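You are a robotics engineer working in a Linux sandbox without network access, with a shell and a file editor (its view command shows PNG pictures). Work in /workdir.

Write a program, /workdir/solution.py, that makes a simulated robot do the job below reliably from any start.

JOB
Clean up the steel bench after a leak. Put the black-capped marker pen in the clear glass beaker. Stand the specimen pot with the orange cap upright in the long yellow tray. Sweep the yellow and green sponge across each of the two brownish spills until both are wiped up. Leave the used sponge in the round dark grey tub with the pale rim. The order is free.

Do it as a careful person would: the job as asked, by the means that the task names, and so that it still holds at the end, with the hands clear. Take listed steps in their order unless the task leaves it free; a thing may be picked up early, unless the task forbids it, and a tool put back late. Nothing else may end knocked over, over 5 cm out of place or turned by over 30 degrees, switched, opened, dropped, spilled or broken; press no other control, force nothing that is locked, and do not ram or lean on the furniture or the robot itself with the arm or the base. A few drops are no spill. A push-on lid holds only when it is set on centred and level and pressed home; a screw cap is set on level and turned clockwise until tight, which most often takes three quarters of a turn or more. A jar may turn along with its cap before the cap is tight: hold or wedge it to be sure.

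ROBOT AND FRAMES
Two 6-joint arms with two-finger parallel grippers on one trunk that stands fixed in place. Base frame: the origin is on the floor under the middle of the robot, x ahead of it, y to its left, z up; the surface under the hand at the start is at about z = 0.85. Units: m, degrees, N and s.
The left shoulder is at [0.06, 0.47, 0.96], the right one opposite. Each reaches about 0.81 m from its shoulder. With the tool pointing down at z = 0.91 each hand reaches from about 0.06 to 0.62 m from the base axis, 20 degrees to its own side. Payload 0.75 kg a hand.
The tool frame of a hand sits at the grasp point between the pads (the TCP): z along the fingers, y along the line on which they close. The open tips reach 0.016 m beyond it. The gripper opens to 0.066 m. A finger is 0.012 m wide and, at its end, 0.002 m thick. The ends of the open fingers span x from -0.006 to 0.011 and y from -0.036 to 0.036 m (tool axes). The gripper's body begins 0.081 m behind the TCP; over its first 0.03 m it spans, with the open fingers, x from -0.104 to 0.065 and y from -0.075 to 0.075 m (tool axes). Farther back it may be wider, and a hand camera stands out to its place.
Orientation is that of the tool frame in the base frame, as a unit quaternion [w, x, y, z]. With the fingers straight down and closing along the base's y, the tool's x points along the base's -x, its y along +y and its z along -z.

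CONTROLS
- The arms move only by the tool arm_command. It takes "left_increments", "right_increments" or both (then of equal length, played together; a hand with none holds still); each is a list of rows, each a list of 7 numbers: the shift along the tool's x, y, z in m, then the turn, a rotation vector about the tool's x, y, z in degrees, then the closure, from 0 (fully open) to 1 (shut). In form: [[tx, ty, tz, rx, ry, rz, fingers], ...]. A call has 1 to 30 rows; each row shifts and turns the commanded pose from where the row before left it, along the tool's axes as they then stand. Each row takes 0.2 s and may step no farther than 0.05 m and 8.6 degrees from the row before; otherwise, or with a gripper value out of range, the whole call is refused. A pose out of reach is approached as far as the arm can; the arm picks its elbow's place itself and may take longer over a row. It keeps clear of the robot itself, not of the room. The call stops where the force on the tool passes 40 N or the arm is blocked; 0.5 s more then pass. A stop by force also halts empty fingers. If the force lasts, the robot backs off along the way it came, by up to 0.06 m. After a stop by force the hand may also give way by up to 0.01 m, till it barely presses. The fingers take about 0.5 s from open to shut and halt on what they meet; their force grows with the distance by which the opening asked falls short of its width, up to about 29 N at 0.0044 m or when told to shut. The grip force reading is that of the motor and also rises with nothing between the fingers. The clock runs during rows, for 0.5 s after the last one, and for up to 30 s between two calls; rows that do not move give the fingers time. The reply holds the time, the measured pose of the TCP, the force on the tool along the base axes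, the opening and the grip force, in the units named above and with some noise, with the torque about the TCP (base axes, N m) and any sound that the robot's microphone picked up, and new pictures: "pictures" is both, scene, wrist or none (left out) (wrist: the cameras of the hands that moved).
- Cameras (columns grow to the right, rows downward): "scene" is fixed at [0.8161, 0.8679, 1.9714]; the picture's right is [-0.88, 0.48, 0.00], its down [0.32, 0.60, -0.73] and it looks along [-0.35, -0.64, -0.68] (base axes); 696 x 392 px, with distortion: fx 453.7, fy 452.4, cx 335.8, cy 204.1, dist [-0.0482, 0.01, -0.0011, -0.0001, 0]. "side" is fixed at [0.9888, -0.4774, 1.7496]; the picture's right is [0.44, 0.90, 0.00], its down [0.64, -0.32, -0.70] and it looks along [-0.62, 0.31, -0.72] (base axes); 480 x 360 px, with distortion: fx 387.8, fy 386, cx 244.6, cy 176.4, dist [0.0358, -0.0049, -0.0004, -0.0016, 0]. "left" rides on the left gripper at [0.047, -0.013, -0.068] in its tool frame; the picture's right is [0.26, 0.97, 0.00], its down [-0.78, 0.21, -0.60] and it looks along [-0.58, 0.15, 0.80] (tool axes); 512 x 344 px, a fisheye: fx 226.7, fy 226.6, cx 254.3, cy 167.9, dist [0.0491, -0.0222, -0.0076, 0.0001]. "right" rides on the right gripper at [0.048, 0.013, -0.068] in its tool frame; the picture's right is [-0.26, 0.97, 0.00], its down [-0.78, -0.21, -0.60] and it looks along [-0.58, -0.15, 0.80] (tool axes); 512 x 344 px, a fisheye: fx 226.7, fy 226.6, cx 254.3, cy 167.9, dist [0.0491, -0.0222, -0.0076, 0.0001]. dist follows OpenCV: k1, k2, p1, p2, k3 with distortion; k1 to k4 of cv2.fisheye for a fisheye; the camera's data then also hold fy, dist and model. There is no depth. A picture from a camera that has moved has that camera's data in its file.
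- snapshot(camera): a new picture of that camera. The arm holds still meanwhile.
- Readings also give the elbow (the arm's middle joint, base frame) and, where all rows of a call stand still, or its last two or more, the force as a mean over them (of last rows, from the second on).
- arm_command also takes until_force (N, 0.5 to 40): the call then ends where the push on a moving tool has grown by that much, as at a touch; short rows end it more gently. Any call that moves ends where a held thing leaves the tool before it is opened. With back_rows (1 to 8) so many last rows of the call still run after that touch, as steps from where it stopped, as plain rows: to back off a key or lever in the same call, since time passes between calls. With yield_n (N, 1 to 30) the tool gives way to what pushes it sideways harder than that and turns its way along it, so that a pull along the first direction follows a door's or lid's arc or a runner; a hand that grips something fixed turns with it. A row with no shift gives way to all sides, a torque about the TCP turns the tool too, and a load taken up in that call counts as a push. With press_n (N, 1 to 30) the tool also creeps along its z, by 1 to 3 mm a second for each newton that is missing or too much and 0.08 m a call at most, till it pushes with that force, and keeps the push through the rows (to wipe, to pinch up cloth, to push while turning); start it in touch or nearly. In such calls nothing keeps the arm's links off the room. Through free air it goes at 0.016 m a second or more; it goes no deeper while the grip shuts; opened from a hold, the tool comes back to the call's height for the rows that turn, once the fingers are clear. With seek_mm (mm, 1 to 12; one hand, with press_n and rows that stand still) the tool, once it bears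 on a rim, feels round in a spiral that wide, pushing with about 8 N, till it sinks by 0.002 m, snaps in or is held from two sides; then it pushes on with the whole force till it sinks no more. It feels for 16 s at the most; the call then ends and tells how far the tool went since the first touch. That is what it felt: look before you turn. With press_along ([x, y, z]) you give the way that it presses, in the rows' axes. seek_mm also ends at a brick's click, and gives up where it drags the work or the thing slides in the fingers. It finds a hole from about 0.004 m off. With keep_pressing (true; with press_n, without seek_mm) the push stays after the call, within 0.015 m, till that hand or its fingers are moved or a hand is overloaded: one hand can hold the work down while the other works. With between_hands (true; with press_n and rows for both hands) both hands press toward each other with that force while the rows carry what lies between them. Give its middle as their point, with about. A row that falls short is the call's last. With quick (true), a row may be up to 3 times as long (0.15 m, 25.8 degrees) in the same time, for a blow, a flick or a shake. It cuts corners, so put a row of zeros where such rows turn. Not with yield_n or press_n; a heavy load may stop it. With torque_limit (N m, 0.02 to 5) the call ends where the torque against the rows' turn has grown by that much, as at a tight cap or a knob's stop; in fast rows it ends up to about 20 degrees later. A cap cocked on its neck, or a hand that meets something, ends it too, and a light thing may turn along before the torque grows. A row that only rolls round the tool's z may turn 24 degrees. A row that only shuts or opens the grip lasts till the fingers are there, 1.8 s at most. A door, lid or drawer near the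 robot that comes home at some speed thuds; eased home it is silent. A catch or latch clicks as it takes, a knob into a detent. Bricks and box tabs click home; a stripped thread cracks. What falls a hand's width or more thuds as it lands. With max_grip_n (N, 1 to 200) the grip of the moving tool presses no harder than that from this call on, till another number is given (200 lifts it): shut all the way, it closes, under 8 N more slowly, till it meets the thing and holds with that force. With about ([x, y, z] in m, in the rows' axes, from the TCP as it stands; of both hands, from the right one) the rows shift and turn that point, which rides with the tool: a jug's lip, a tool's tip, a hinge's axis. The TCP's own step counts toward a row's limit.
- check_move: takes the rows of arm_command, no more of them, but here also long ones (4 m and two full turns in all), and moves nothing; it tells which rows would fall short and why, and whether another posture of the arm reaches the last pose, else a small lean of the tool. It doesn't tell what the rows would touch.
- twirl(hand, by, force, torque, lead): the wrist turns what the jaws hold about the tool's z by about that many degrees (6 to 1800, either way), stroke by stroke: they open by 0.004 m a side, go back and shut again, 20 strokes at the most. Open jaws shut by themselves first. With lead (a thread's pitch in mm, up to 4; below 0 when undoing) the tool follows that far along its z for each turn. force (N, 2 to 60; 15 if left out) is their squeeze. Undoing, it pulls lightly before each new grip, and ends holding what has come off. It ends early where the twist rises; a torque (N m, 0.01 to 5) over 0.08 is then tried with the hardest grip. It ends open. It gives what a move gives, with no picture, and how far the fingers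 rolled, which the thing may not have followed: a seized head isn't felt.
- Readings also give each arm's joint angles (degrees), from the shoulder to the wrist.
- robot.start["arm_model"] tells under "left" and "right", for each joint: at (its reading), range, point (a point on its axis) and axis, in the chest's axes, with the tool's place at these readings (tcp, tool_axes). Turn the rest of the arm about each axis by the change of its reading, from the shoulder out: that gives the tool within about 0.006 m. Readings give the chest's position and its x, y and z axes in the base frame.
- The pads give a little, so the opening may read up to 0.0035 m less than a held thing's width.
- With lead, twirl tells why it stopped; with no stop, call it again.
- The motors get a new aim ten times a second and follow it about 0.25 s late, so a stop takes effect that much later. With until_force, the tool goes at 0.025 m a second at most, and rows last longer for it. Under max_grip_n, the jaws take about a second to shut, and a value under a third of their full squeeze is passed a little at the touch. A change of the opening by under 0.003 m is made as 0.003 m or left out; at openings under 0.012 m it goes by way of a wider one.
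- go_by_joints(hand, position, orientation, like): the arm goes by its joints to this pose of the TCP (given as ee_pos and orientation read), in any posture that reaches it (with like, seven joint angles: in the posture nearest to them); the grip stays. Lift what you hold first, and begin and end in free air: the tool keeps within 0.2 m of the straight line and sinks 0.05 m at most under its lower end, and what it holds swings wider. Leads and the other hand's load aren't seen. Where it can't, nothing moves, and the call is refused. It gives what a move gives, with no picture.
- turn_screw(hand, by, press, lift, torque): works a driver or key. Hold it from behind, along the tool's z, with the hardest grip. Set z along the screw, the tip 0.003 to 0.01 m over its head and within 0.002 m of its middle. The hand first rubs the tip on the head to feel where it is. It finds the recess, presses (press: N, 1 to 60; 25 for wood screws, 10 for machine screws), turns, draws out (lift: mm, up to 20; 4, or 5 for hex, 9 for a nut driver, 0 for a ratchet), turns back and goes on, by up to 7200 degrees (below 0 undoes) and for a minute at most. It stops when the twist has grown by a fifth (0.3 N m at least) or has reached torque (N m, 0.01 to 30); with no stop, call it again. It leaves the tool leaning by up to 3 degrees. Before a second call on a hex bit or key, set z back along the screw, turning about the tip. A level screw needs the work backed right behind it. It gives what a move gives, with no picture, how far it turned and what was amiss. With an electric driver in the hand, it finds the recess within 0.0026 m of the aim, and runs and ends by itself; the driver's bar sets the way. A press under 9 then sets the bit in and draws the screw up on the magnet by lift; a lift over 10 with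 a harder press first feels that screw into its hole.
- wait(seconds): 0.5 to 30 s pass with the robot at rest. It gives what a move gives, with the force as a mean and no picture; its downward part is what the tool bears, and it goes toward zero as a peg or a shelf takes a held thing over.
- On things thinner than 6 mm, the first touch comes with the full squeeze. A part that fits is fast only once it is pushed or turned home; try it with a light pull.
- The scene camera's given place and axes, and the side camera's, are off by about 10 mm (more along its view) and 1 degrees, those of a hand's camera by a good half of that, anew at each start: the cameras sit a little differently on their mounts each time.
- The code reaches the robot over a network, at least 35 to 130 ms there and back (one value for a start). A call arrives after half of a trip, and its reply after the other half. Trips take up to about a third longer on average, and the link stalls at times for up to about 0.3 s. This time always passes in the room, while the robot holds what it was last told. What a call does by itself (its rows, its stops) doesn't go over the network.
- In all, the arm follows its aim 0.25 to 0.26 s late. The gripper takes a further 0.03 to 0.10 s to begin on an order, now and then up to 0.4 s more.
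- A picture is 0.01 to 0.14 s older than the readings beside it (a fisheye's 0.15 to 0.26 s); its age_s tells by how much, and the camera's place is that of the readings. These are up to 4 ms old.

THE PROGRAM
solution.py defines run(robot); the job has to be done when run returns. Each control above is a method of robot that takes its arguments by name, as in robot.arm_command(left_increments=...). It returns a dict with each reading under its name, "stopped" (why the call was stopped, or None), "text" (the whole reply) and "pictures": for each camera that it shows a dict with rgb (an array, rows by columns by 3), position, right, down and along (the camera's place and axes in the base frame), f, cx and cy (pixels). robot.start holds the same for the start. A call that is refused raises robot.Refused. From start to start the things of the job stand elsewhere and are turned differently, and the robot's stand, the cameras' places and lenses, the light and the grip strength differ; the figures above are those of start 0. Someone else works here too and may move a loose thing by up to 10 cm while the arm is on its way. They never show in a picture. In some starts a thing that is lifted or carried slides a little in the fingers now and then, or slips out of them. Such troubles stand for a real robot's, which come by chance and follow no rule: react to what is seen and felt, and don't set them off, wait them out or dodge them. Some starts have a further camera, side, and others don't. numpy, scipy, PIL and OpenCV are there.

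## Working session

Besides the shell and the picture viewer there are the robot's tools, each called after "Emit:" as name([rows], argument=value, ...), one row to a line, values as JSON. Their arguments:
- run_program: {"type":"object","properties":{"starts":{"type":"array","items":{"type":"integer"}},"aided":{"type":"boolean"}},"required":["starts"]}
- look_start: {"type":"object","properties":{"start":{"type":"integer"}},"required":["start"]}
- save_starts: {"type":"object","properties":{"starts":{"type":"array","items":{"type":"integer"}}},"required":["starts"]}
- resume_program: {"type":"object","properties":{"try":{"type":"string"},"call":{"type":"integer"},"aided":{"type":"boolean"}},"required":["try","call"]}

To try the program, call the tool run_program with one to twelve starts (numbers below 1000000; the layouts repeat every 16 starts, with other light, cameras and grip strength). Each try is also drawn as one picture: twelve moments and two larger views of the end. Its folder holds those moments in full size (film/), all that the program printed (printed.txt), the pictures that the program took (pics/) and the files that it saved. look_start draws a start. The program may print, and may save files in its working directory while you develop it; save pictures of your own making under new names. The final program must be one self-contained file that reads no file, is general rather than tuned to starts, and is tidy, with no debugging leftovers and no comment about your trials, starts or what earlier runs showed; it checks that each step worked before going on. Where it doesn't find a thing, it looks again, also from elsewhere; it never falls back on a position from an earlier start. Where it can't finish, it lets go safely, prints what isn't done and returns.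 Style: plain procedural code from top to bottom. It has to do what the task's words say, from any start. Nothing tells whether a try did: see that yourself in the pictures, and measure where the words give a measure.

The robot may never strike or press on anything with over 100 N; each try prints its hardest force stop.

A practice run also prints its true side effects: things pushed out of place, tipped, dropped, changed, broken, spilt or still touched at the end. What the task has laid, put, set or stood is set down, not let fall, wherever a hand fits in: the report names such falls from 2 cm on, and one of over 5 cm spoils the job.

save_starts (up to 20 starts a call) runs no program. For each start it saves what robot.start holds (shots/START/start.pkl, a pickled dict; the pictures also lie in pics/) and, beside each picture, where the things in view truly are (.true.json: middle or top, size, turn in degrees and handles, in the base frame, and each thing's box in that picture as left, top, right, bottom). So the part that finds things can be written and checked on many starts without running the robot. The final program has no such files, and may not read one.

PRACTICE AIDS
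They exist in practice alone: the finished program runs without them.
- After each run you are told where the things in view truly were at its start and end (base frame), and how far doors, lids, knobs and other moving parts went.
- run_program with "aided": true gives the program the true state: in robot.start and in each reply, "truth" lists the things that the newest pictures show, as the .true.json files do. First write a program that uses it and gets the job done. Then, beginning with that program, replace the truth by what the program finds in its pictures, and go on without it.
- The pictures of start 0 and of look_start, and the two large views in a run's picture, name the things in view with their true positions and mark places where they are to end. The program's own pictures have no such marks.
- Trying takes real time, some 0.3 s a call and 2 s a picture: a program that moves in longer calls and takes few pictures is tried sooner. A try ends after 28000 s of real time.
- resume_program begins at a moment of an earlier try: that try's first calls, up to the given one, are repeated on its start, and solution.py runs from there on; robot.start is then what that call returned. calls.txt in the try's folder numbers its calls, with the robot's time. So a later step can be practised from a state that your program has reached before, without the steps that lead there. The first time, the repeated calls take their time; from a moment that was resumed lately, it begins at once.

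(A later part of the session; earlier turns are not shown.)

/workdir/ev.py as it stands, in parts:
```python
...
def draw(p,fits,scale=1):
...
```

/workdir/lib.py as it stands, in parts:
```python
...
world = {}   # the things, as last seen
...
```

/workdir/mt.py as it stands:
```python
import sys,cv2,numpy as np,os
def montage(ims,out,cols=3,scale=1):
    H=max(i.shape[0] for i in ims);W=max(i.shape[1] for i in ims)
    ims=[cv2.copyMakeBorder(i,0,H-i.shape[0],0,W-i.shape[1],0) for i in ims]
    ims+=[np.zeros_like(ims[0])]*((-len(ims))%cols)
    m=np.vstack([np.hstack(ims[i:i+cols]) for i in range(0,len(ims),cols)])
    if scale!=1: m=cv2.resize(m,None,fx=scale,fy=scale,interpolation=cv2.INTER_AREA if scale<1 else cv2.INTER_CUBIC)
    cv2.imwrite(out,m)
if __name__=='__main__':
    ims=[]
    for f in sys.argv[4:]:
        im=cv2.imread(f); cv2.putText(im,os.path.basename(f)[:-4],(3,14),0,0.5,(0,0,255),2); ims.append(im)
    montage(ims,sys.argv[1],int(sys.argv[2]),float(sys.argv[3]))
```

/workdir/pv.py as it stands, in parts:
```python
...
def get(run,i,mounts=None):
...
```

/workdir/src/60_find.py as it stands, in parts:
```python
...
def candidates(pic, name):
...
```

Emit:
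run_program(starts=[1,2,3,4], aided=true)

```text
start 1: the program ran to its end; ended at 789 s after 577 calls; force stops 0; side effects: none; picture: runs/012_start1/film.png
truly, at the start (base frame, m): marker pen middle [0.489, 0.152, 0.859], turned -51.0 degrees; lab beaker middle [0.542, 0.328, 0.897], turned 5.0 degrees; specimen pot middle [0.355, -0.08, 0.884], turned 90.0 degrees; drip tray top [0.424, 0.465, 0.854], turned 25.0 degrees; sponge middle [0.38, 0.169, 0.866]; waste tub middle [0.44, -0.464, 0.92], turned 62.0 degrees; pot cap middle [0.355, -0.08, 0.915], turned 90.0 degrees; tube cap middle [0.617, 0.202, 0.948], turned -99.0 degrees; tube cap middle [0.617, 0.238, 0.948], turned -110.0 degrees; wire loop middle [0.631, -0.422, 0.96], turned 90.0 degrees; wire loop middle [0.631, -0.378, 0.96], turned 90.0 degrees; tube cap middle [0.653, 0.166, 0.948], turned -66.0 degrees; sample tube middle [0.617, 0.202, 0.903], turned -99.0 degrees; tube cap middle [0.653, 0.238, 0.948], turned -77.0 degrees; sample tube middle [0.617, 0.238, 0.903], turned -110.0 degrees; tube cap middle [0.653, 0.274, 0.948], turned -88.0 degrees
truly, at the end (base frame, m): marker pen middle [0.558, 0.32, 0.92], turned 133.0 degrees; lab beaker middle [0.543, 0.327, 0.897], turned 5.0 degrees; specimen pot middle [0.402, 0.455, 0.888], turned -171.0 degrees; drip tray top [0.424, 0.465, 0.854], turned 25.0 degrees; sponge middle [0.376, 0.031, 0.866]; waste tub middle [0.44, -0.464, 0.92], turned 62.0 degrees; pot cap middle [0.402, 0.455, 0.919], turned -171.0 degrees; yellow drip tray middle [0.423, 0.464, 0.871], turned 25.0 degrees; wire loop middle [0.631, -0.422, 0.96], turned 90.0 degrees; wire loop middle [0.631, -0.378, 0.96], turned 90.0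 degrees; loop stand middle [0.625, -0.4, 0.872], turned -90.0 degrees; white tube rack middle [0.635, 0.41, 0.875], turned -90.0 degrees; incubator switch middle [0.7, -0.65, 1.111], turned to 0.0 degrees (shut 0.0, open 90.0); tube cap middle [0.617, 0.238, 0.948], turned -110.0 degrees; tube cap middle [0.653, 0.274, 0.948], turned -88.0 degrees; pot cap middle [0.62, 0.68, 0.915], turned -85.0 degrees
truly, parts that move: incubator switch turns from 0 (shut) to 90 (open) degrees: 0 at the start, 0 to 0 on the way, 0 at the end; turntable disc turns from 0 (shut) to 360 (open) degrees: 0 at the start, -21.9 to 0 on the way, -2.9 at the end; top bench unit drawer slides from 0 (shut) to 475 (open) mm: 0 at the start, 0 to 0 on the way, 0 at the end; steriliser switch turns from 0 (shut) to 90 (open) degrees: 0 at the start, 0 to 0 on the way, 0 at the end; block heater switch turns from 0 (shut) to 90 (open) degrees: 0 at the start, 0 to 0 on the way, 0 at the end; incubator door turns from 0 (shut) to 110 (open) degrees: 0 at the start, 0 to 0 on the way, 0 at the end
Trouble: the tray has been moved
Trouble: the tray is not where it was
Trouble: the beaker is not where it was
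Trouble: the sponge has been moved
Trouble: the sponge has been moved
Trouble: the tub is not where it was
Trouble: the tub is not where it was
Trouble: the tub is not where it was
Trouble: the tub is not where it was
Trouble: the tub is not where it was
Trouble: the tub is not where it was
Not done: leaving the sponge in the tub

start 2: the program ran to its end; ended at 501 s after 374 calls; force stops 0; side effects: none; picture: runs/012_start2/film.png
truly, at the start (base frame, m): marker pen middle [0.488, 0.088, 0.859], turned -178.0 degrees; lab beaker middle [0.523, 0.225, 0.897], turned -7.0 degrees; specimen pot middle [0.355, -0.08, 0.884], turned 90.0 degrees; drip tray top [0.395, 0.427, 0.854], turned -107.0 degrees; sponge middle [0.386, 0.209, 0.866]; waste tub middle [0.418, -0.486, 0.92], turned -41.0 degrees; pot cap middle [0.355, -0.08, 0.915], turned 90.0 degrees; wire loop middle [0.631, -0.422, 0.96], turned 90.0 degrees; wire loop middle [0.631, -0.378, 0.96], turned 90.0 degrees; tube cap middle [0.617, 0.202, 0.948], turned -99.0 degrees; tube cap middle [0.617, 0.238, 0.948], turned -110.0 degrees; loop stand middle [0.625, -0.4, 0.872], turned -90.0 degrees; incubator switch middle [0.7, -0.65, 1.111], turned to 0.0 degrees (shut 0.0, open 90.0)
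truly, at the end (base frame, m): marker pen middle [0.519, 0.21, 0.921], turned -106.0 degrees; lab beaker middle [0.525, 0.223, 0.897], turned -7.0 degrees; specimen pot middle [0.396, 0.429, 0.888], turned 93.0 degrees; drip tray top [0.395, 0.427, 0.854], turned -107.0 degrees; sponge middle [0.417, -0.49, 0.87]; waste tub middle [0.418, -0.486, 0.92], turned -41.0 degrees; pot cap middle [0.396, 0.429, 0.919], turned 93.0 degrees; yellow drip tray middle [0.396, 0.428, 0.871], turned -107.0 degrees; wire loop middle [0.631, -0.422, 0.96], turned 90.0 degrees; wire loop middle [0.631, -0.378, 0.96], turned 90.0 degrees; loop stand middle [0.625, -0.4, 0.872], turned -90.0 degrees; white tube rack middle [0.635, 0.41, 0.875], turned -90.0 degrees; tube cap middle [0.617, 0.238, 0.948], turned -110.0 degrees; incubator switch middle [0.7, -0.65, 1.111], turned to 0.0 degrees (shut 0.0, open 90.0); tube cap middle [0.653, 0.274, 0.948], turned -88.0 degrees; pot cap middle [0.62, 0.68, 0.915], turned -85.0 degrees
truly, parts that move: incubator switch turns from 0 (shut) to 90 (open) degrees: 0 at the start, 0 to 0 on the way, 0 at the end; turntable disc turns from 0 (shut) to 360 (open) degrees: 0 at the start, -1.2 to 3.4 on the way, 3.4 at the end; top bench unit drawer slides from 0 (shut) to 475 (open) mm: 0 at the start, 0 to 0 on the way, 0 at the end; steriliser switch turns from 0 (shut) to 90 (open) degrees: 0 at the start, 0 to 0 on the way, 0 at the end; block heater switch turns from 0 (shut) to 90 (open) degrees: 0 at the start, 0 to 0 on the way, 0 at the end; incubator door turns from 0 (shut) to 110 (open) degrees: 0 at the start, 0 to 0 on the way, 0 at the end
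Trouble: the tray is not where it was
Trouble: the tray is not where it was
Trouble: a finger caught on the sponge
Trouble: a finger caught on the sponge
Trouble: a finger caught on the sponge
Trouble: a finger caught on the sponge

start 3: the program ran to its end; ended at 663 s after 519 calls; force stops 0; side effects: sponge was laid on the spill, not wiped over it; picture: runs/012_start3/film.png
truly, at the start (base frame, m): marker pen middle [0.431, 0.082, 0.859], turned 92.0 degrees; lab beaker middle [0.374, 0.286, 0.897], turned -47.0 degrees; specimen pot middle [0.255, -0.08, 0.884], turned 90.0 degrees; drip tray top [0.329, 0.488, 0.854], turned 95.0 degrees; sponge middle [0.327, 0.156, 0.866]; waste tub middle [0.325, -0.476, 0.92], turned 172.0 degrees; wire loop middle [0.531, -0.422, 0.96], turned 90.0 degrees; tube cap middle [0.517, 0.202, 0.948], turned -99.0 degrees; tube cap middle [0.517, 0.238, 0.948], turned -110.0 degrees; wire loop middle [0.531, -0.378, 0.96], turned 90.0 degrees; tube cap middle [0.553, 0.166, 0.948], turned -66.0 degrees; tube cap middle [0.553, 0.238, 0.948], turned -77.0 degrees; tube cap middle [0.553, 0.274, 0.948], turned -88.0 degrees; incubator switch middle [0.6, -0.65, 1.111], turned to 0.0 degrees (shut 0.0, open 90.0); sample tube middle [0.517, 0.202, 0.903], turned -99.0 degrees; sample tube middle [0.517, 0.238, 0.903], turned -110.0 degrees
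truly, at the end (base frame, m): marker pen middle [0.385, 0.294, 0.92], turned -158.0 degrees; lab beaker middle [0.374, 0.286, 0.897], turned -47.0 degrees; specimen pot middle [0.329, 0.498, 0.888], turned -51.0 degrees; drip tray top [0.329, 0.488, 0.854], turned 95.0 degrees; sponge middle [0.286, 0.161, 0.866]; waste tub middle [0.325, -0.476, 0.92], turned 172.0 degrees; pot cap middle [0.329, 0.498, 0.919], turned -51.0 degrees; yellow drip tray middle [0.329, 0.487, 0.871], turned 95.0 degrees; wire loop middle [0.531, -0.422, 0.96], turned 90.0 degrees; wire loop middle [0.531, -0.378, 0.96], turned 90.0 degrees; incubator switch middle [0.6, -0.65, 1.111], turned to 0.0 degrees (shut 0.0, open 90.0); loop stand middle [0.525, -0.4, 0.872], turned -90.0 degrees; white tube rack middle [0.535, 0.41, 0.875], turned -90.0 degrees; tube cap middle [0.517, 0.238, 0.948], turned -110.0 degrees; tube cap middle [0.553, 0.274, 0.948], turned -88.0 degrees; pot cap middle [0.52, 0.68, 0.915], turned -85.0 degrees
truly, parts that move: incubator switch turns from 0 (shut) to 90 (open) degrees: 0 at the start, 0 to 0 on the way, 0 at the end; turntable disc turns from 0 (shut) to 360 (open) degrees: 0 at the start, 0 to 0 on the way, 0 at the end; top bench unit drawer slides from 0 (shut) to 475 (open) mm: 0 at the start, 0 to 0 on the way, 0 at the end
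Trouble: the beaker is not where it was
Trouble: the beaker is not where it was
Trouble: the beaker is not where it was
Trouble: the beaker is not where it was
Trouble: a finger caught on the sponge
Trouble: the sponge is not where it was
Trouble: the sponge is nowhere to be seen
Trouble: the sponge is nowhere to be seen
Trouble: the sponge is nowhere to be seen
Trouble: the sponge is nowhere to be seen
Trouble: the sponge is nowhere to be seen
Trouble: the sponge is nowhere to be seen
Trouble: the sponge is nowhere to be seen
Trouble: the sponge is nowhere to be seen
Trouble: the sponge is nowhere to be seen
Trouble: the sponge is nowhere to be seen
Not done: wiping up the spills
Not done: leaving the sponge in the tub

start 4: the program ran to its end; ended at 744 s after 588 calls; force stops 0; side effects: sponge was laid on the spill, not wiped over it; picture: runs/012_start4/film.png
truly, at the start (base frame, m): marker pen middle [0.574, 0.113, 0.859], turned -39.0 degrees; lab beaker middle [0.555, 0.263, 0.897], turned 62.0 degrees; specimen pot middle [0.405, -0.13, 0.884], turned 90.0 degrees; drip tray top [0.455, 0.293, 0.854], turned 87.0 degrees; sponge middle [0.425, 0.084, 0.866]; waste tub middle [0.488, -0.411, 0.92], turned 79.0 degrees; pot cap middle [0.405, -0.13, 0.915], turned 90.0 degrees; yellow drip tray middle [0.455, 0.292, 0.871], turned 87.0 degrees
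truly, at the end (base frame, m): marker pen middle [0.561, 0.249, 0.921], turned 107.0 degrees; lab beaker middle [0.556, 0.262, 0.897], turned 62.0 degrees; specimen pot middle [0.457, 0.329, 0.888], turned 40.0 degrees; drip tray top [0.455, 0.293, 0.854], turned 87.0 degrees; sponge middle [0.411, 0.012, 0.883]; waste tub middle [0.488, -0.411, 0.92], turned 79.0 degrees; pot cap middle [0.457, 0.329, 0.919], turned 40.0 degrees; yellow drip tray middle [0.455, 0.292, 0.871], turned 87.0 degrees; wire loop middle [0.682, -0.472, 0.96], turned 90.0 degrees; wire loop middle [0.682, -0.428, 0.96], turned 90.0 degrees; loop stand middle [0.675, -0.45, 0.872], turned -90.0 degrees; pot cap middle [0.67, 0.63, 0.915], turned -85.0 degrees
truly, parts that move: turntable disc turns from 0 (shut) to 360 (open) degrees: 0 at the start, 0 to 0 on the way, 0 at the end; top bench unit drawer slides from 0 (shut) to 475 (open) mm: 0 at the start, 0 to 0 on the way, 0 at the end; second bench unit drawer slides from 0 (shut) to 475 (open) mm: 0 at the start, 0 to 0 on the way, 0 at the end; streaking lane button slides from 0 (shut) to 3 (open) mm: -0 at the start, -0 to -0 on the way, -0 at the end
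Trouble: a finger caught on the sponge
Trouble: the sponge is not where it was
Trouble: the sponge is nowhere to be seen
Trouble: the sponge is nowhere to be seen
Trouble: the sponge is nowhere to be seen
Trouble: the sponge is nowhere to be seen
Trouble: the sponge is nowhere to be seen
Trouble: the sponge is nowhere to be seen
Trouble: the sponge is nowhere to be seen
Trouble: the sponge is nowhere to be seen
Trouble: the sponge is nowhere to be seen
Trouble: the sponge is nowhere to be seen
Not done: wiping up the spills
Not done: leaving the sponge in the tub
```

```bash
cd /workdir; for s in 1 2 3 4; do echo "== $s"; grep -E 'END|TROUBLE' runs/012_start$s/log.txt | cut -c1-110 | sed 's/<run_path>.Trouble: //' | awk '!/nowhere/'; done; ls -la --time-style=full-iso runs/012_start*/log.txt runs/012_start*/film.png
```

```text
== 1
  89.2 END look_round True cpu 48 real 192
 221.1 TROUBLE the tray has been moved
 232.9 TROUBLE the tray is not where it was
 279.2 END stand_pot_in_tray True cpu 40 real 575
 349.5 TROUBLE the beaker is not where it was
 404.5 END put_pen_in_beaker True cpu 17 real 796
 461.6 TROUBLE the sponge has been moved
 514.7 TROUBLE the sponge has been moved
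 672.2 END wipe_spills True cpu 14 real 1457
 680.2 TROUBLE the tub is not where it was
 692.5 TROUBLE the tub is not where it was
 705.6 TROUBLE the tub is not where it was
 719.7 TROUBLE the tub is not where it was
 732.5 TROUBLE the tub is not where it was
 746.9 TROUBLE the tub is not where it was
 746.9 END leave_sponge_in_tub False cpu 6 real 1686
 764.6 END empty_hands True cpu 0 real 1725
 778.6 END stand_pot_in_tray True cpu 3 real 1747
 784.2 END put_pen_in_beaker True cpu 1 real 1755
 788.6 END park_hands True cpu 0 real 1758
== 2
  35.1 END look_round True cpu 25 real 104
  95.8 TROUBLE the tray is not where it was
 116.5 TROUBLE the tray is not where it was
 158.2 END stand_pot_in_tray True cpu 12 real 341
 224.9 END put_pen_in_beaker True cpu 11 real 455
 251.3 TROUBLE a finger caught on the sponge
 270.4 TROUBLE a finger caught on the sponge
 288.2 TROUBLE a finger caught on the sponge
 304.8 TROUBLE a finger caught on the sponge
 465.8 END wipe_spills True cpu 20 real 1130
 486.8 END leave_sponge_in_tub True cpu 1 real 1188
 488.3 END stand_pot_in_tray True cpu 1 real 1191
 496.1 END put_pen_in_beaker True cpu 2 real 1202
 501.0 END park_hands True cpu 0 real 1207
== 3
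  35.1 END look_round True cpu 25 real 104
 116.0 END stand_pot_in_tray True cpu 12 real 243
 156.3 TROUBLE the beaker is not where it was
 178.2 TROUBLE the beaker is not where it was
 200.5 TROUBLE the beaker is not where it was
 221.9 TROUBLE the beaker is not where it was
 270.7 END put_pen_in_beaker True cpu 18 real 510
 297.5 TROUBLE a finger caught on the sponge
 305.2 TROUBLE the sponge is not where it was
 454.2 END wipe_spills False cpu 11 real 826
 454.2 END empty_hands True cpu 0 real 826
 655.2 END leave_sponge_in_tub False cpu 9 real 1136
 655.2 END empty_hands True cpu 0 real 1136
 656.9 END stand_pot_in_tray True cpu 1 real 1140
 659.2 END put_pen_in_beaker True cpu 1 real 1145
 662.5 END park_hands True cpu 0 real 1148
== 4
  34.3 END look_round True cpu 25 real 106
 120.7 END stand_pot_in_tray True cpu 15 real 265
 238.2 END put_pen_in_beaker True cpu 18 real 459
 312.6 TROUBLE a finger caught on the sponge
 319.5 TROUBLE the sponge is not where it was
 477.5 END wipe_spills False cpu 13 real 887
 477.5 END empty_hands True cpu 0 real 887
 681.8 END leave_sponge_in_tub False cpu 9 real 1194
 681.8 END empty_hands True cpu 0 real 1194
 732.6 END stand_pot_in_tray True cpu 8 real 1288
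 738.9 END put_pen_in_beaker True cpu 2 real 1298
 744.0 END park_hands True cpu 0 real 1303
-rw-r--r-- 1 agent agent 1381577 1970-01-01 00:00:00.000000000 +0000 runs/012_start1/film.png
-rw-r--r-- 1 agent agent   26149 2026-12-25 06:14:35.336784049 +0000 runs/012_start1/log.txt
-rw-r--r-- 1 agent agent 1302567 1970-01-01 00:00:00.000000000 +0000 runs/012_start2/film.png
-rw-r--r-- 1 agent agent   15354 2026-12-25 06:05:22.332033342 +0000 runs/012_start2/log.txt
-rw-r--r-- 1 agent agent 1500930 1970-01-01 00:00:00.000000000 +0000 runs/012_start3/film.png
-rw-r--r-- 1 agent agent   18607 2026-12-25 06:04:25.441566495 +0000 runs/012_start3/log.txt
-rw-r--r-- 1 agent agent 1321490 1970-01-01 00:00:00.000000000 +0000 runs/012_start4/film.png
-rw-r--r-- 1 agent agent   20861 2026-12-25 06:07:00.017749201 +0000 runs/012_start4/log.txt
```

```bash
cd /workdir; cat > lg.sh <<'E'
#!/bin/bash
# lg.sh RUN from to : compact log
awk -v a=$2 -v b=$3 '$1>=a && $1<=b' runs/$1*/log.txt | sed 's/<run_path>.Trouble: //; s/stopped in row \([0-9]*\) (.* hand): the held thing left the tool; the commanded pose is now the measured one/left-tool r\1/; s/ sup 0.00 view 0.00//; s/\([0-9]\.[0-9][0-9][0-9]\)[0-9]*/\1/g; s/, /,/g; s/\.0\([],]\)/\1/g' | tr -s ' ' | awk '/ pic /{p=" (p"$3")";next} /left-tool/{n++;next} / load /&&!ENVIRON["L"]{next} {print $0 p (n?" ["n" stops]":""); p="";n=0}' | cut -c1-${W:-140}
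E
chmod +x lg.sh; ./lg.sh 012_start1 0 350 | grep -v ' go '; ./lg.sh 012_start2 80 135 | grep -v ' go '
```

```text
 0.0 STEP look_round
 34.2 agree rack [0.632,0.209,0.9] yaw 89 0.7s (p9)
 34.2 agree tub [0.436,-0.473,0.99] yaw 0 1.1s
 34.2 agree tray [0.435,0.462,0.886] yaw 24 0.6s
 34.2 agree beaker None 2.2s
 34.2 agree pot [0.355,-0.088,0.914] yaw 0 3.4s
 34.2 agree sponge [0.378,0.166,0.882] yaw 71 0.5s
 34.2 agree pen [0.487,0.147,0.859] yaw -53 13.0s
 34.2 spills [([0.445,-0.008],5092),([0.475,-0.180],5948)]
 89.2 agree rack [0.63,0.209,0.9] yaw 89 0.8s (p19)
 89.2 agree tub [0.435,-0.477,0.99] yaw 0 1.1s
 89.2 agree tray [0.430,0.461,0.886] yaw 23 0.5s
 89.2 agree beaker [0.536,0.325,0.945] yaw 0 2.2s
 89.2 agree pot [0.357,-0.089,0.914] yaw 0 3.2s
 89.2 agree sponge [0.379,0.164,0.882] yaw 71 0.6s
 89.2 agree pen [0.486,0.145,0.859] yaw -52 12.6s
 89.2 spills [([0.446,-0.009],5088),([0.476,-0.182],5956)]
 89.2 END look_round True cpu 48 real 192
 89.2 STEP stand_pot_in_tray
 89.2 PICK left pot [0.357,-0.089,0.914] yaw 0 1.8
 113.1 fingers left (0.066,) 0.065 0.0
 119.3 chose {'turn': 285,'lean': 35,'shift': 0,'cost': 1.333} cost 1.8
 120.3 update pot [0.355,-0.079,0.914] yaw 0 sup 0.97 view 1.00 tcp [0.343,-0.036,0.997] hl [-75,35] (p20)
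 124.4 update pot [0.353,-0.080,0.915] yaw 0 sup 0.99 view 1.00 tcp [0.349,-0.058,0.950] hl [-75,35] (p21)
 129.5 fingers left (0,18) 0.040 15.9
 140.6 chose {'shift': 0,'turn': 20} cost 0.5
 141.6 update tray [0.434,0.474,0.889] yaw 21 sup 1.00 view 0.33 tcp [0.409,0.439,1.014] hl [43,35] (p23)
 145.9 update tray [0.426,0.469,0.893] yaw 22 sup 1.00 view 0.26 tcp [0.435,0.476,0.968] hl [41,36] (p24)
 151.2 update tray [0.428,0.469,0.892] yaw 22 sup 1.00 view 0.30 tcp [0.428,0.471,0.972] hl [42,35] (p25)
 159.2 lower False at [0.430,0.472,0.949] goal [0.431,0.471,0.948] F [3.2,0.3,6.3]
 166.2 lower True at [0.433,0.472,0.923] goal [0.431,0.471,0.901] F [2.3,-4.7,13.5]
 168.3 fingers left (0.066,) 0.065 0.2
 170.9 update tray None tcp [0.393,0.437,0.995] hl [41,36] (p26)
 175.4 chose None cost 4.5
 176.5 update tray [0.425,0.470,0.887] yaw 21 sup 0.85 view 0.76 tcp [0.453,0.485,1.018] hl [30,-12] (p27)
 176.5 update pot None tcp [0.453,0.485,1.018] hl [30,-12]
 182.8 chose None cost 4.3
 183.8 update tray None tcp [0.367,0.438,1.000] hl [30,30] (p28)
 183.8 confirmed tray False
 183.8 FIND pot
 187.5 chose None cost 3.7
 190.3 chose None cost 6.0
 193.7 agree pot [0.425,0.460,0.914] yaw 0 1.1s (p32)
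 193.7 PICK left pot [0.425,0.460,0.914] yaw 0 8.6
 198.4 fingers left (0.066,) 0.065 0.1
 200.4 chose {'turn': 0,'lean': 15,'shift': 0,'cost': 0.0} cost 8.6
 201.5 update pot [0.425,0.474,0.929] yaw 0 sup 0.71 view 1.00 tcp [0.401,0.463,1.014] hl [1,15] (p33)
 205.8 update pot [0.426,0.475,0.923] yaw 0 sup 0.81 view 1.00 tcp [0.416,0.475,0.972] hl [0,15] (p34)
 211.4 fingers left (0,18) 0.040 16.1
 215.9 chose {'shift': 0,'turn': 20} cost 0.5
 217.0 update tray [0.397,0.460,0.889] yaw 21 sup 1.00 view 0.34 tcp [0.423,0.462,1.018] hl [40,15] (p36)
 221.1 update tray [0.429,0.467,0.894] yaw 21 sup 1.00 view 0.31 tcp [0.397,0.461,0.968] hl [41,15] (p37)
 221.1 TROUBLE the tray has been moved
 231.8 chose {'shift': 0,'turn': 200} cost 0.5
 232.9 update tray None tcp [0.441,0.478,1.026] hl [-139,15] (p38)
 232.9 TROUBLE the tray is not where it was
 235.0 FIND tray
 237.4 chose None cost 7.3
 242.2 chose None cost 7.7
 245.5 agree tray [0.426,0.459,0.886] yaw 24 0.1s (p42)
 247.5 chose {'shift': 0,'turn': 320} cost 0.5
 248.5 update tray [0.410,0.464,0.889] yaw 22 sup 0.89 view 0.35 tcp [0.411,0.464,1.019] hl [-16,15] (p43)
 252.0 update tray [0.403,0.460,0.888] yaw 21 sup 0.93 view 0.35 tcp [0.411,0.463,0.966] hl [-18,15] (p44)
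 255.1 update tray [0.410,0.462,0.892] yaw 21 sup 1.00 view 0.34 tcp [0.403,0.460,0.966] hl [-19,15] (p45)
 258.1 update tray [0.395,0.457,0.889] yaw 21 sup 1.00 view 0.33 tcp [0.410,0.461,0.970] hl [-19,15] (p46)
 261.1 update tray [0.396,0.456,0.889] yaw 21 sup 0.96 view 0.34 tcp [0.396,0.458,0.968] hl [-19,15] (p47)
 268.4 lower False at [0.396,0.456,0.946] goal [0.397,0.456,0.946] F [1.2,1.2,6.5]
 274.5 lower True at [0.398,0.456,0.924] goal [0.397,0.456,0.899] F [1.3,0.9,17.2]
 276.6 fingers left (0.066,) 0.065 0.2
 279.2 update tray [0.428,0.469,0.887] yaw 21 sup 0.88 view 0.71 tcp [0.375,0.463,1.009] hl [-19,16] (p48)
 279.2 update pot [0.398,0.458,0.922] yaw 0 sup 0.84 view 1.00 tcp [0.375,0.463,1.009] hl [-19,16]
 279.2 confirmed tray True
 279.2 END stand_pot_in_tray True cpu 40 real 575
 279.2 STEP put_pen_in_beaker
 279.2 PICK left pen [0.468,0.153,0.859] yaw -55 2.2
 285.8 fingers left (0.046,) 0.046 0.0
 290.8 chose {'turn': 0,'lean': 20,'shift': 0.02,'cost': 0.333} cost 2.2
 291.9 update pen [0.490,0.153,0.86] yaw -55 sup 0.91 view 0.93 tcp [0.459,0.164,0.956] hl [-55,20] (p49)
 296.4 update pen [0.491,0.152,0.855] yaw -55 sup 1.00 view 0.70 tcp [0.496,0.145,0.897] hl [-55,20] (p50)
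 300.1 lower True at [0.502,0.136,0.868] goal [0.502,0.136,0.851] F [6.3,-5.2,14.1]
 303.2 fingers left (0,22) 0.019 20.0
 305.4 PUT left 1 [0.377,0.3,0.859] yaw 7 (p51)
 309.2 chose (array([0.397,0.301 ,0.869]),array([[-0.943,-0.089, 0.318],
 315.5 lower True at [0.399,0.300,0.869] goal [0.397,0.301,0.844] F [-1,-0.9,18.8]
 317.8 fingers left (0.066,) 0.064 0.0
 319.4 PICK left pen [0.379,0.299,0.859] yaw 7 0.4
 320.8 fingers left (0.046,) 0.046 0.0
 321.9 chose {'turn': 0,'lean': 20,'shift': -0.05,'cost': 0.333} cost 0.4
 323.0 update pen [0.380,0.293,0.864] yaw 8 sup 0.95 view 1.00 tcp [0.295,0.289,0.961] hl [7,20] (p52)
 327.4 update pen [0.379,0.292,0.863] yaw 8 sup 0.88 view 1.00 tcp [0.318,0.286,0.901] hl [8,20] (p53)
 335.0 lower True at [0.329,0.286,0.869] goal [0.328,0.285,0.858] F [-5.3,0.8,26.4]
 338.1 fingers left (0,22) 0.015 18.8
 348.5 chose {'heading': 90,'tilt': 8} cost 0.0
 349.5 update beaker None tcp [0.533,0.320,1.103] hl [91,-62] (p55)
 349.5 TROUBLE the beaker is not where it was
 349.5 FIND beaker
 94.8 chose {'shift': 0,'turn': 20} cost 0.5
 95.8 update tray None tcp [0.399,0.393,1.012] hl [92,35] (p13)
 95.8 TROUBLE the tray is not where it was
 99.5 FIND tray
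 101.5 chose None cost 10.5
 106.7 chose None cost 11.0
 110.1 agree tray [0.399,0.451,0.886] yaw 73 0.2s (p17)
 115.5 chose {'shift': 0,'turn': 160} cost 0.5
 116.5 update tray None tcp [0.419,0.479,1.010] hl [-127,35] (p18)
 116.5 TROUBLE the tray is not where it was
 119.2 FIND tray
 121.3 chose None cost 9.8
 126.3 chose None cost 10.3
 129.9 agree tray [0.398,0.451,0.886] yaw 73 0.2s (p22)
 134.0 chose {'shift': 0,'turn': 200} cost 0.5
```

```bash
cd /workdir; cat > pc.py <<'E'
"""pc.py NAME RUN idx... : candidates in logged pictures (magenta: fits)"""
from pv import *
ims=[];cols=3
name=sys.argv[1]
for a in sys.argv[2:]:
    if '_' in a: run=a; continue
    if a.startswith('c'): cols=int(a[1:]); continue
    p=get(run,int(a)); allf=[]
    orig=S.fit_resting
    def fr(*a,**k):
        f=orig(*a,**k); allf.append(f); return f
    S.fit_resting=fr; c=S.candidates(p,name); S.fit_resting=orig
    best=max(allf,key=lambda f:f['support']*np.sqrt(f['in_view'])) if allf else None
    print(p['tag'],'prior',S.world.get(name,{}).get('centre'),'n',len(allf),len(c),best and (best['centre'],round(best['yaw']),round(best['support'],2),round(best['in_view'],2),any(best is x for x in c)))
    ims.append(draw(p,[(name,best)] if best else [],1))
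montage(ims,'v/a.png',min(cols,len(ims)),1)
E
python3 pc.py tray 012_start1 26 27 28 36 37 38 012_start2 13 18 23
```

```text
012_start1 26 left t171 prior [0.4288 0.4699 0.8922] n 2 0 (array([0.4359, 0.4709, 0.8918]), 21, np.float64(0.83), np.float64(0.68), False)
012_start1 27 left t176 prior [0.4288 0.4699 0.8922] n 2 2 (array([0.4255, 0.4703, 0.8871]), 21, np.float64(0.85), np.float64(0.76), True)
012_start1 28 left t184 prior [0.4249 0.4703 0.886 ] n 2 0 (array([0.4414, 0.4718, 0.8924]), 22, np.float64(0.88), np.float64(0.74), False)
012_start1 36 left t217 prior [0.4336 0.4727 0.886 ] n 1 1 (array([0.3975, 0.4609, 0.8894]), 21, np.float64(1.0), np.float64(0.34), True)
012_start1 37 left t221 prior [0.3975 0.4609 0.8894] n 1 1 (array([0.4291, 0.4671, 0.894 ]), 21, np.float64(1.0), np.float64(0.31), True)
012_start1 38 left t233 prior [0.4291 0.4671 0.894 ] n 1 0 (array([0.4394, 0.476 , 0.8875]), 21, np.float64(0.86), np.float64(0.35), False)
012_start2 13 left t96 prior [0.3978 0.4275 0.886 ] n 1 0 (array([0.3944, 0.4208, 0.8907]), 71, np.float64(1.0), np.float64(0.25), False)
012_start2 18 left t116 prior [0.399  0.4514 0.886 ] n 1 0 (array([0.399 , 0.4514, 0.886 ]), 73, 0.0, np.float64(0.02), False)
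012_start2 23 left t135 prior [0.3988 0.4515 0.886 ] n 1 1 (array([0.3931, 0.4333, 0.8895]), 72, np.float64(1.0), np.float64(0.31), True)
```

View /workdir/v/a.png

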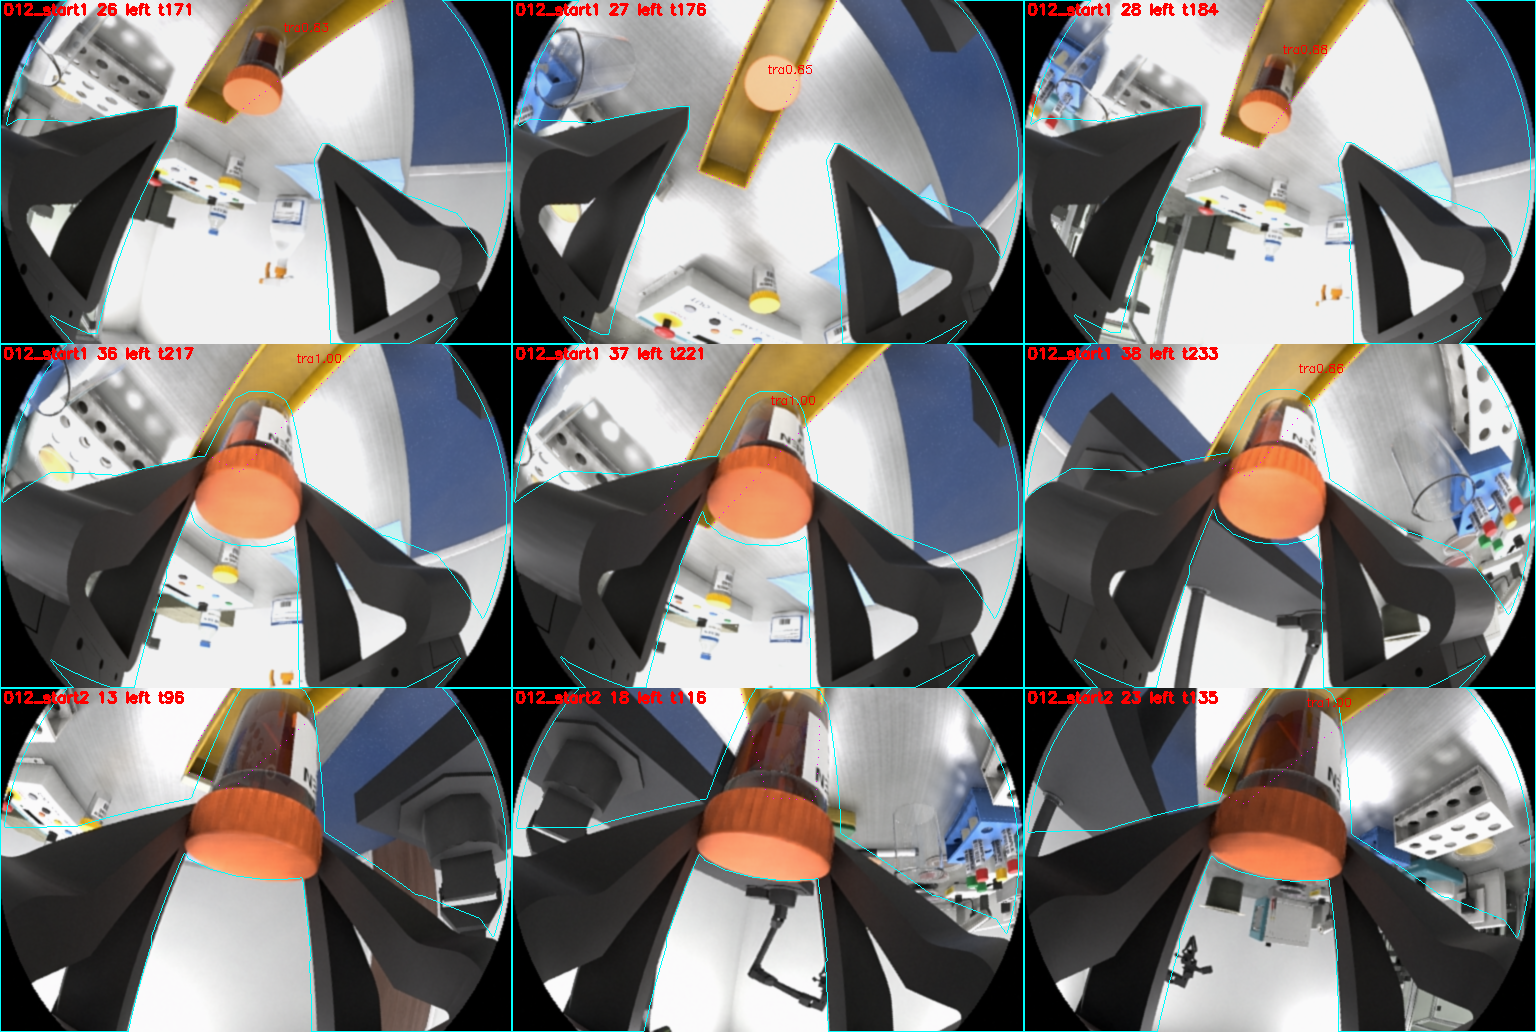

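```bash
cd /workdir; L=1 ./lg.sh 012_start3 140 275 | grep -v ' go ' | grep -E 'update|load|agree|chose \{|lower'; ./lg.sh 012_start1 349 405 | grep -E 'update|agree|chose \{|lower';  ./lg.sh 012_start1 672 720 | grep -E 'update|agree'
```

```text
 142.1 lower True at [0.434,0.036,0.863] goal [0.433,0.038,0.850] F [1.2,-0.1,12.5]
 147.2 load [-0.046,-0.000,-0.007] [-0.967,0.016,-0.252] w 0.015 18.4 (p18)
 155.2 chose {'heading': 75,'tilt': 16} cost 4.5
 156.3 load [-0.047,-0.000,-0.007] [-0.953,0.009,-0.300] w 0.015 19.1 (p19)
 156.3 update beaker None tcp [0.371,0.263,1.099] hl [75,-89]
 168.7 agree beaker [0.379,0.290,0.945] yaw 0 1.0s (p23)
 177.1 chose {'heading': 210,'tilt': 16} cost 6.9
 178.2 load [-0.049,0.000,-0.001] [-0.970,0.008,-0.241] w 0.015 18.9 (p24)
 178.2 update beaker None tcp [0.401,0.302,1.102] hl [-150,-91]
 191.8 agree beaker [0.379,0.289,0.945] yaw 0 0.8s (p28)
 199.4 chose {'heading': 195,'tilt': 16} cost 3.6
 200.5 load [-0.050,-0,-0.001] [-0.965,0.006,-0.260] w 0.015 18.5 (p29)
 200.5 update beaker None tcp [0.398,0.294,1.106] hl [-166,-88]
 214.4 agree beaker [0.379,0.289,0.945] yaw 0 0.9s (p33)
 220.8 chose {'heading': 75,'tilt': 16} cost 3.7
 221.9 load [-0.052,-0.000,0.001] [-0.971,-0.001,-0.238] w 0.015 18.8 (p34)
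 221.9 update beaker None tcp [0.373,0.270,1.103] hl [76,-88]
 234.8 agree beaker [0.378,0.289,0.945] yaw 0 0.6s (p38)
 242.9 chose {'heading': 195,'tilt': 16} cost 2.8
 244.1 load [-0.051,0.000,0.002] [-0.972,0.007,-0.231] w 0.015 18.2 (p39)
 244.1 update beaker [0.378,0.284,0.947] yaw 0 sup 1.00 view 0.33 tcp [0.397,0.295,1.108] hl [-165,-87]
 247.6 load [-0.051,0,0.002] [-0.972,0.007,-0.231] w 0.015 18.5 (p40)
 247.6 update beaker [0.377,0.283,0.946] yaw 0 sup 1.00 view 0.34 tcp [0.395,0.290,1.082] hl [-165,-88]
 257.1 lower False at [0.395,0.290,1.052] goal [0.395,0.288,1.051] F [1.1,-1.8,6]
 265.0 lower True at [0.383,0.285,0.973] goal [0.383,0.285,0.951] F [-0.9,5.1,11.9]
 270.7 update beaker [0.376,0.279,0.953] yaw 0 sup 0.84 view 1.00 tcp [0.315,0.266,1.045] hl [-165,-88] (p41)
 349.5 update beaker None tcp [0.533,0.320,1.103] hl [91,-62] (p55)
 369.4 agree beaker [0.547,0.326,0.945] yaw 0 0.7s (p59)
 379.2 chose {'heading': 120,'tilt': 8} cost 0.0
 380.3 update beaker [0.548,0.334,0.942] yaw 0 sup 0.90 view 0.38 tcp [0.550,0.320,1.105] hl [120,-59] (p60)
 383.3 update beaker [0.547,0.333,0.940] yaw 0 sup 0.89 view 0.46 tcp [0.553,0.328,1.080] hl [120,-56] (p61)
 392.7 lower False at [0.551,0.326,1.047] goal [0.551,0.326,1.048] F [2.6,0.6,6.7]
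 399.2 lower True at [0.548,0.330,0.974] goal [0.548,0.331,0.948] F [2.8,-0.6,12.2]
 404.5 update beaker [0.544,0.330,0.939] yaw 0 sup 0.82 view 1.00 tcp [0.518,0.383,1.082] hl [121,-57] (p62)
 678.0 update tub [0.437,-0.469,0.990] yaw 0 sup 0.92 view 0.16 tcp [0.442,-0.478,1.083] hl [-1,1] (p86)
 680.2 update tub None tcp [0.444,-0.469,1.050] hl [-0,-0] (p87)
 688.9 agree tub [0.435,-0.477,0.99] yaw 0 0.6s (p91)
 692.5 update tub None tcp [0.443,-0.482,1.079] hl [-30,-0] (p92)
 702.4 agree tub [0.427,-0.466,0.99] yaw 0 0.4s (p96)
 705.6 update tub None tcp [0.433,-0.462,1.079] hl [30,-0] (p97)
 714.1 agree tub [0.442,-0.488,0.99] yaw 0 0.5s (p101)
 719.7 update tub None tcp [0.445,-0.495,1.08] hl [-60,0] (p102)
```

```bash
cd /workdir; python3 pc.py beaker 012_start3 18 19 24 34 39 012_start1 55; cp v/a.png v/b.png; python3 pc.py tub 012_start1 86 87 92; python3 -c "
import cv2,numpy as np
cv2.imwrite('v/a.png',np.vstack([cv2.imread('v/b.png'),cv2.imread('v/a.png')]))"
```

```text
012_start3 18 left t147 prior [0.3784 0.2903 0.945 ] n 5 1 (array([0.5115, 0.1235, 0.9447]), -11, np.float64(0.58), np.float64(0.32), False)
012_start3 19 left t156 prior [0.3784 0.2903 0.945 ] n 5 2 (array([ 0.5229, -0.2638,  0.9423]), 36, np.float64(0.96), np.float64(1.0), False)
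012_start3 24 left t178 prior [0.3792 0.2905 0.945 ] n 5 4 (array([0.4779, 0.7608, 0.9664]), -5, np.float64(0.74), np.float64(1.0), False)
012_start3 34 left t222 prior [0.3791 0.2899 0.945 ] n 5 2 (array([ 0.4803, -0.0401,  0.949 ]), -9, np.float64(0.79), np.float64(1.0), False)
012_start3 39 left t244 prior [0.3789 0.2899 0.945 ] n 5 3 (array([0.5069, 0.5823, 0.9503]), 2, np.float64(0.72), np.float64(0.75), False)
012_start1 55 left t350 prior [0.534  0.3275 0.945 ] n 5 1 (array([ 0.6012, -0.0302,  0.9597]), 3, np.float64(0.76), np.float64(1.0), False)
012_start1 86 right t678 prior [ 0.435  -0.4776  0.99  ] n 2 1 (array([ 0.4374, -0.469 ,  0.9902]), 2, np.float64(0.92), np.float64(0.16), True)
012_start1 87 right t680 prior [ 0.4374 -0.469   0.9902] n 2 1 (array([ 0.4362, -0.4707,  0.9938]), 0, np.float64(1.0), np.float64(0.15), True)
012_start1 92 right t692 prior [ 0.4351 -0.4778  0.99  ] n 1 1 (array([ 0.438 , -0.469 ,  0.9898]), 1, np.float64(0.92), np.float64(0.15), True)
```

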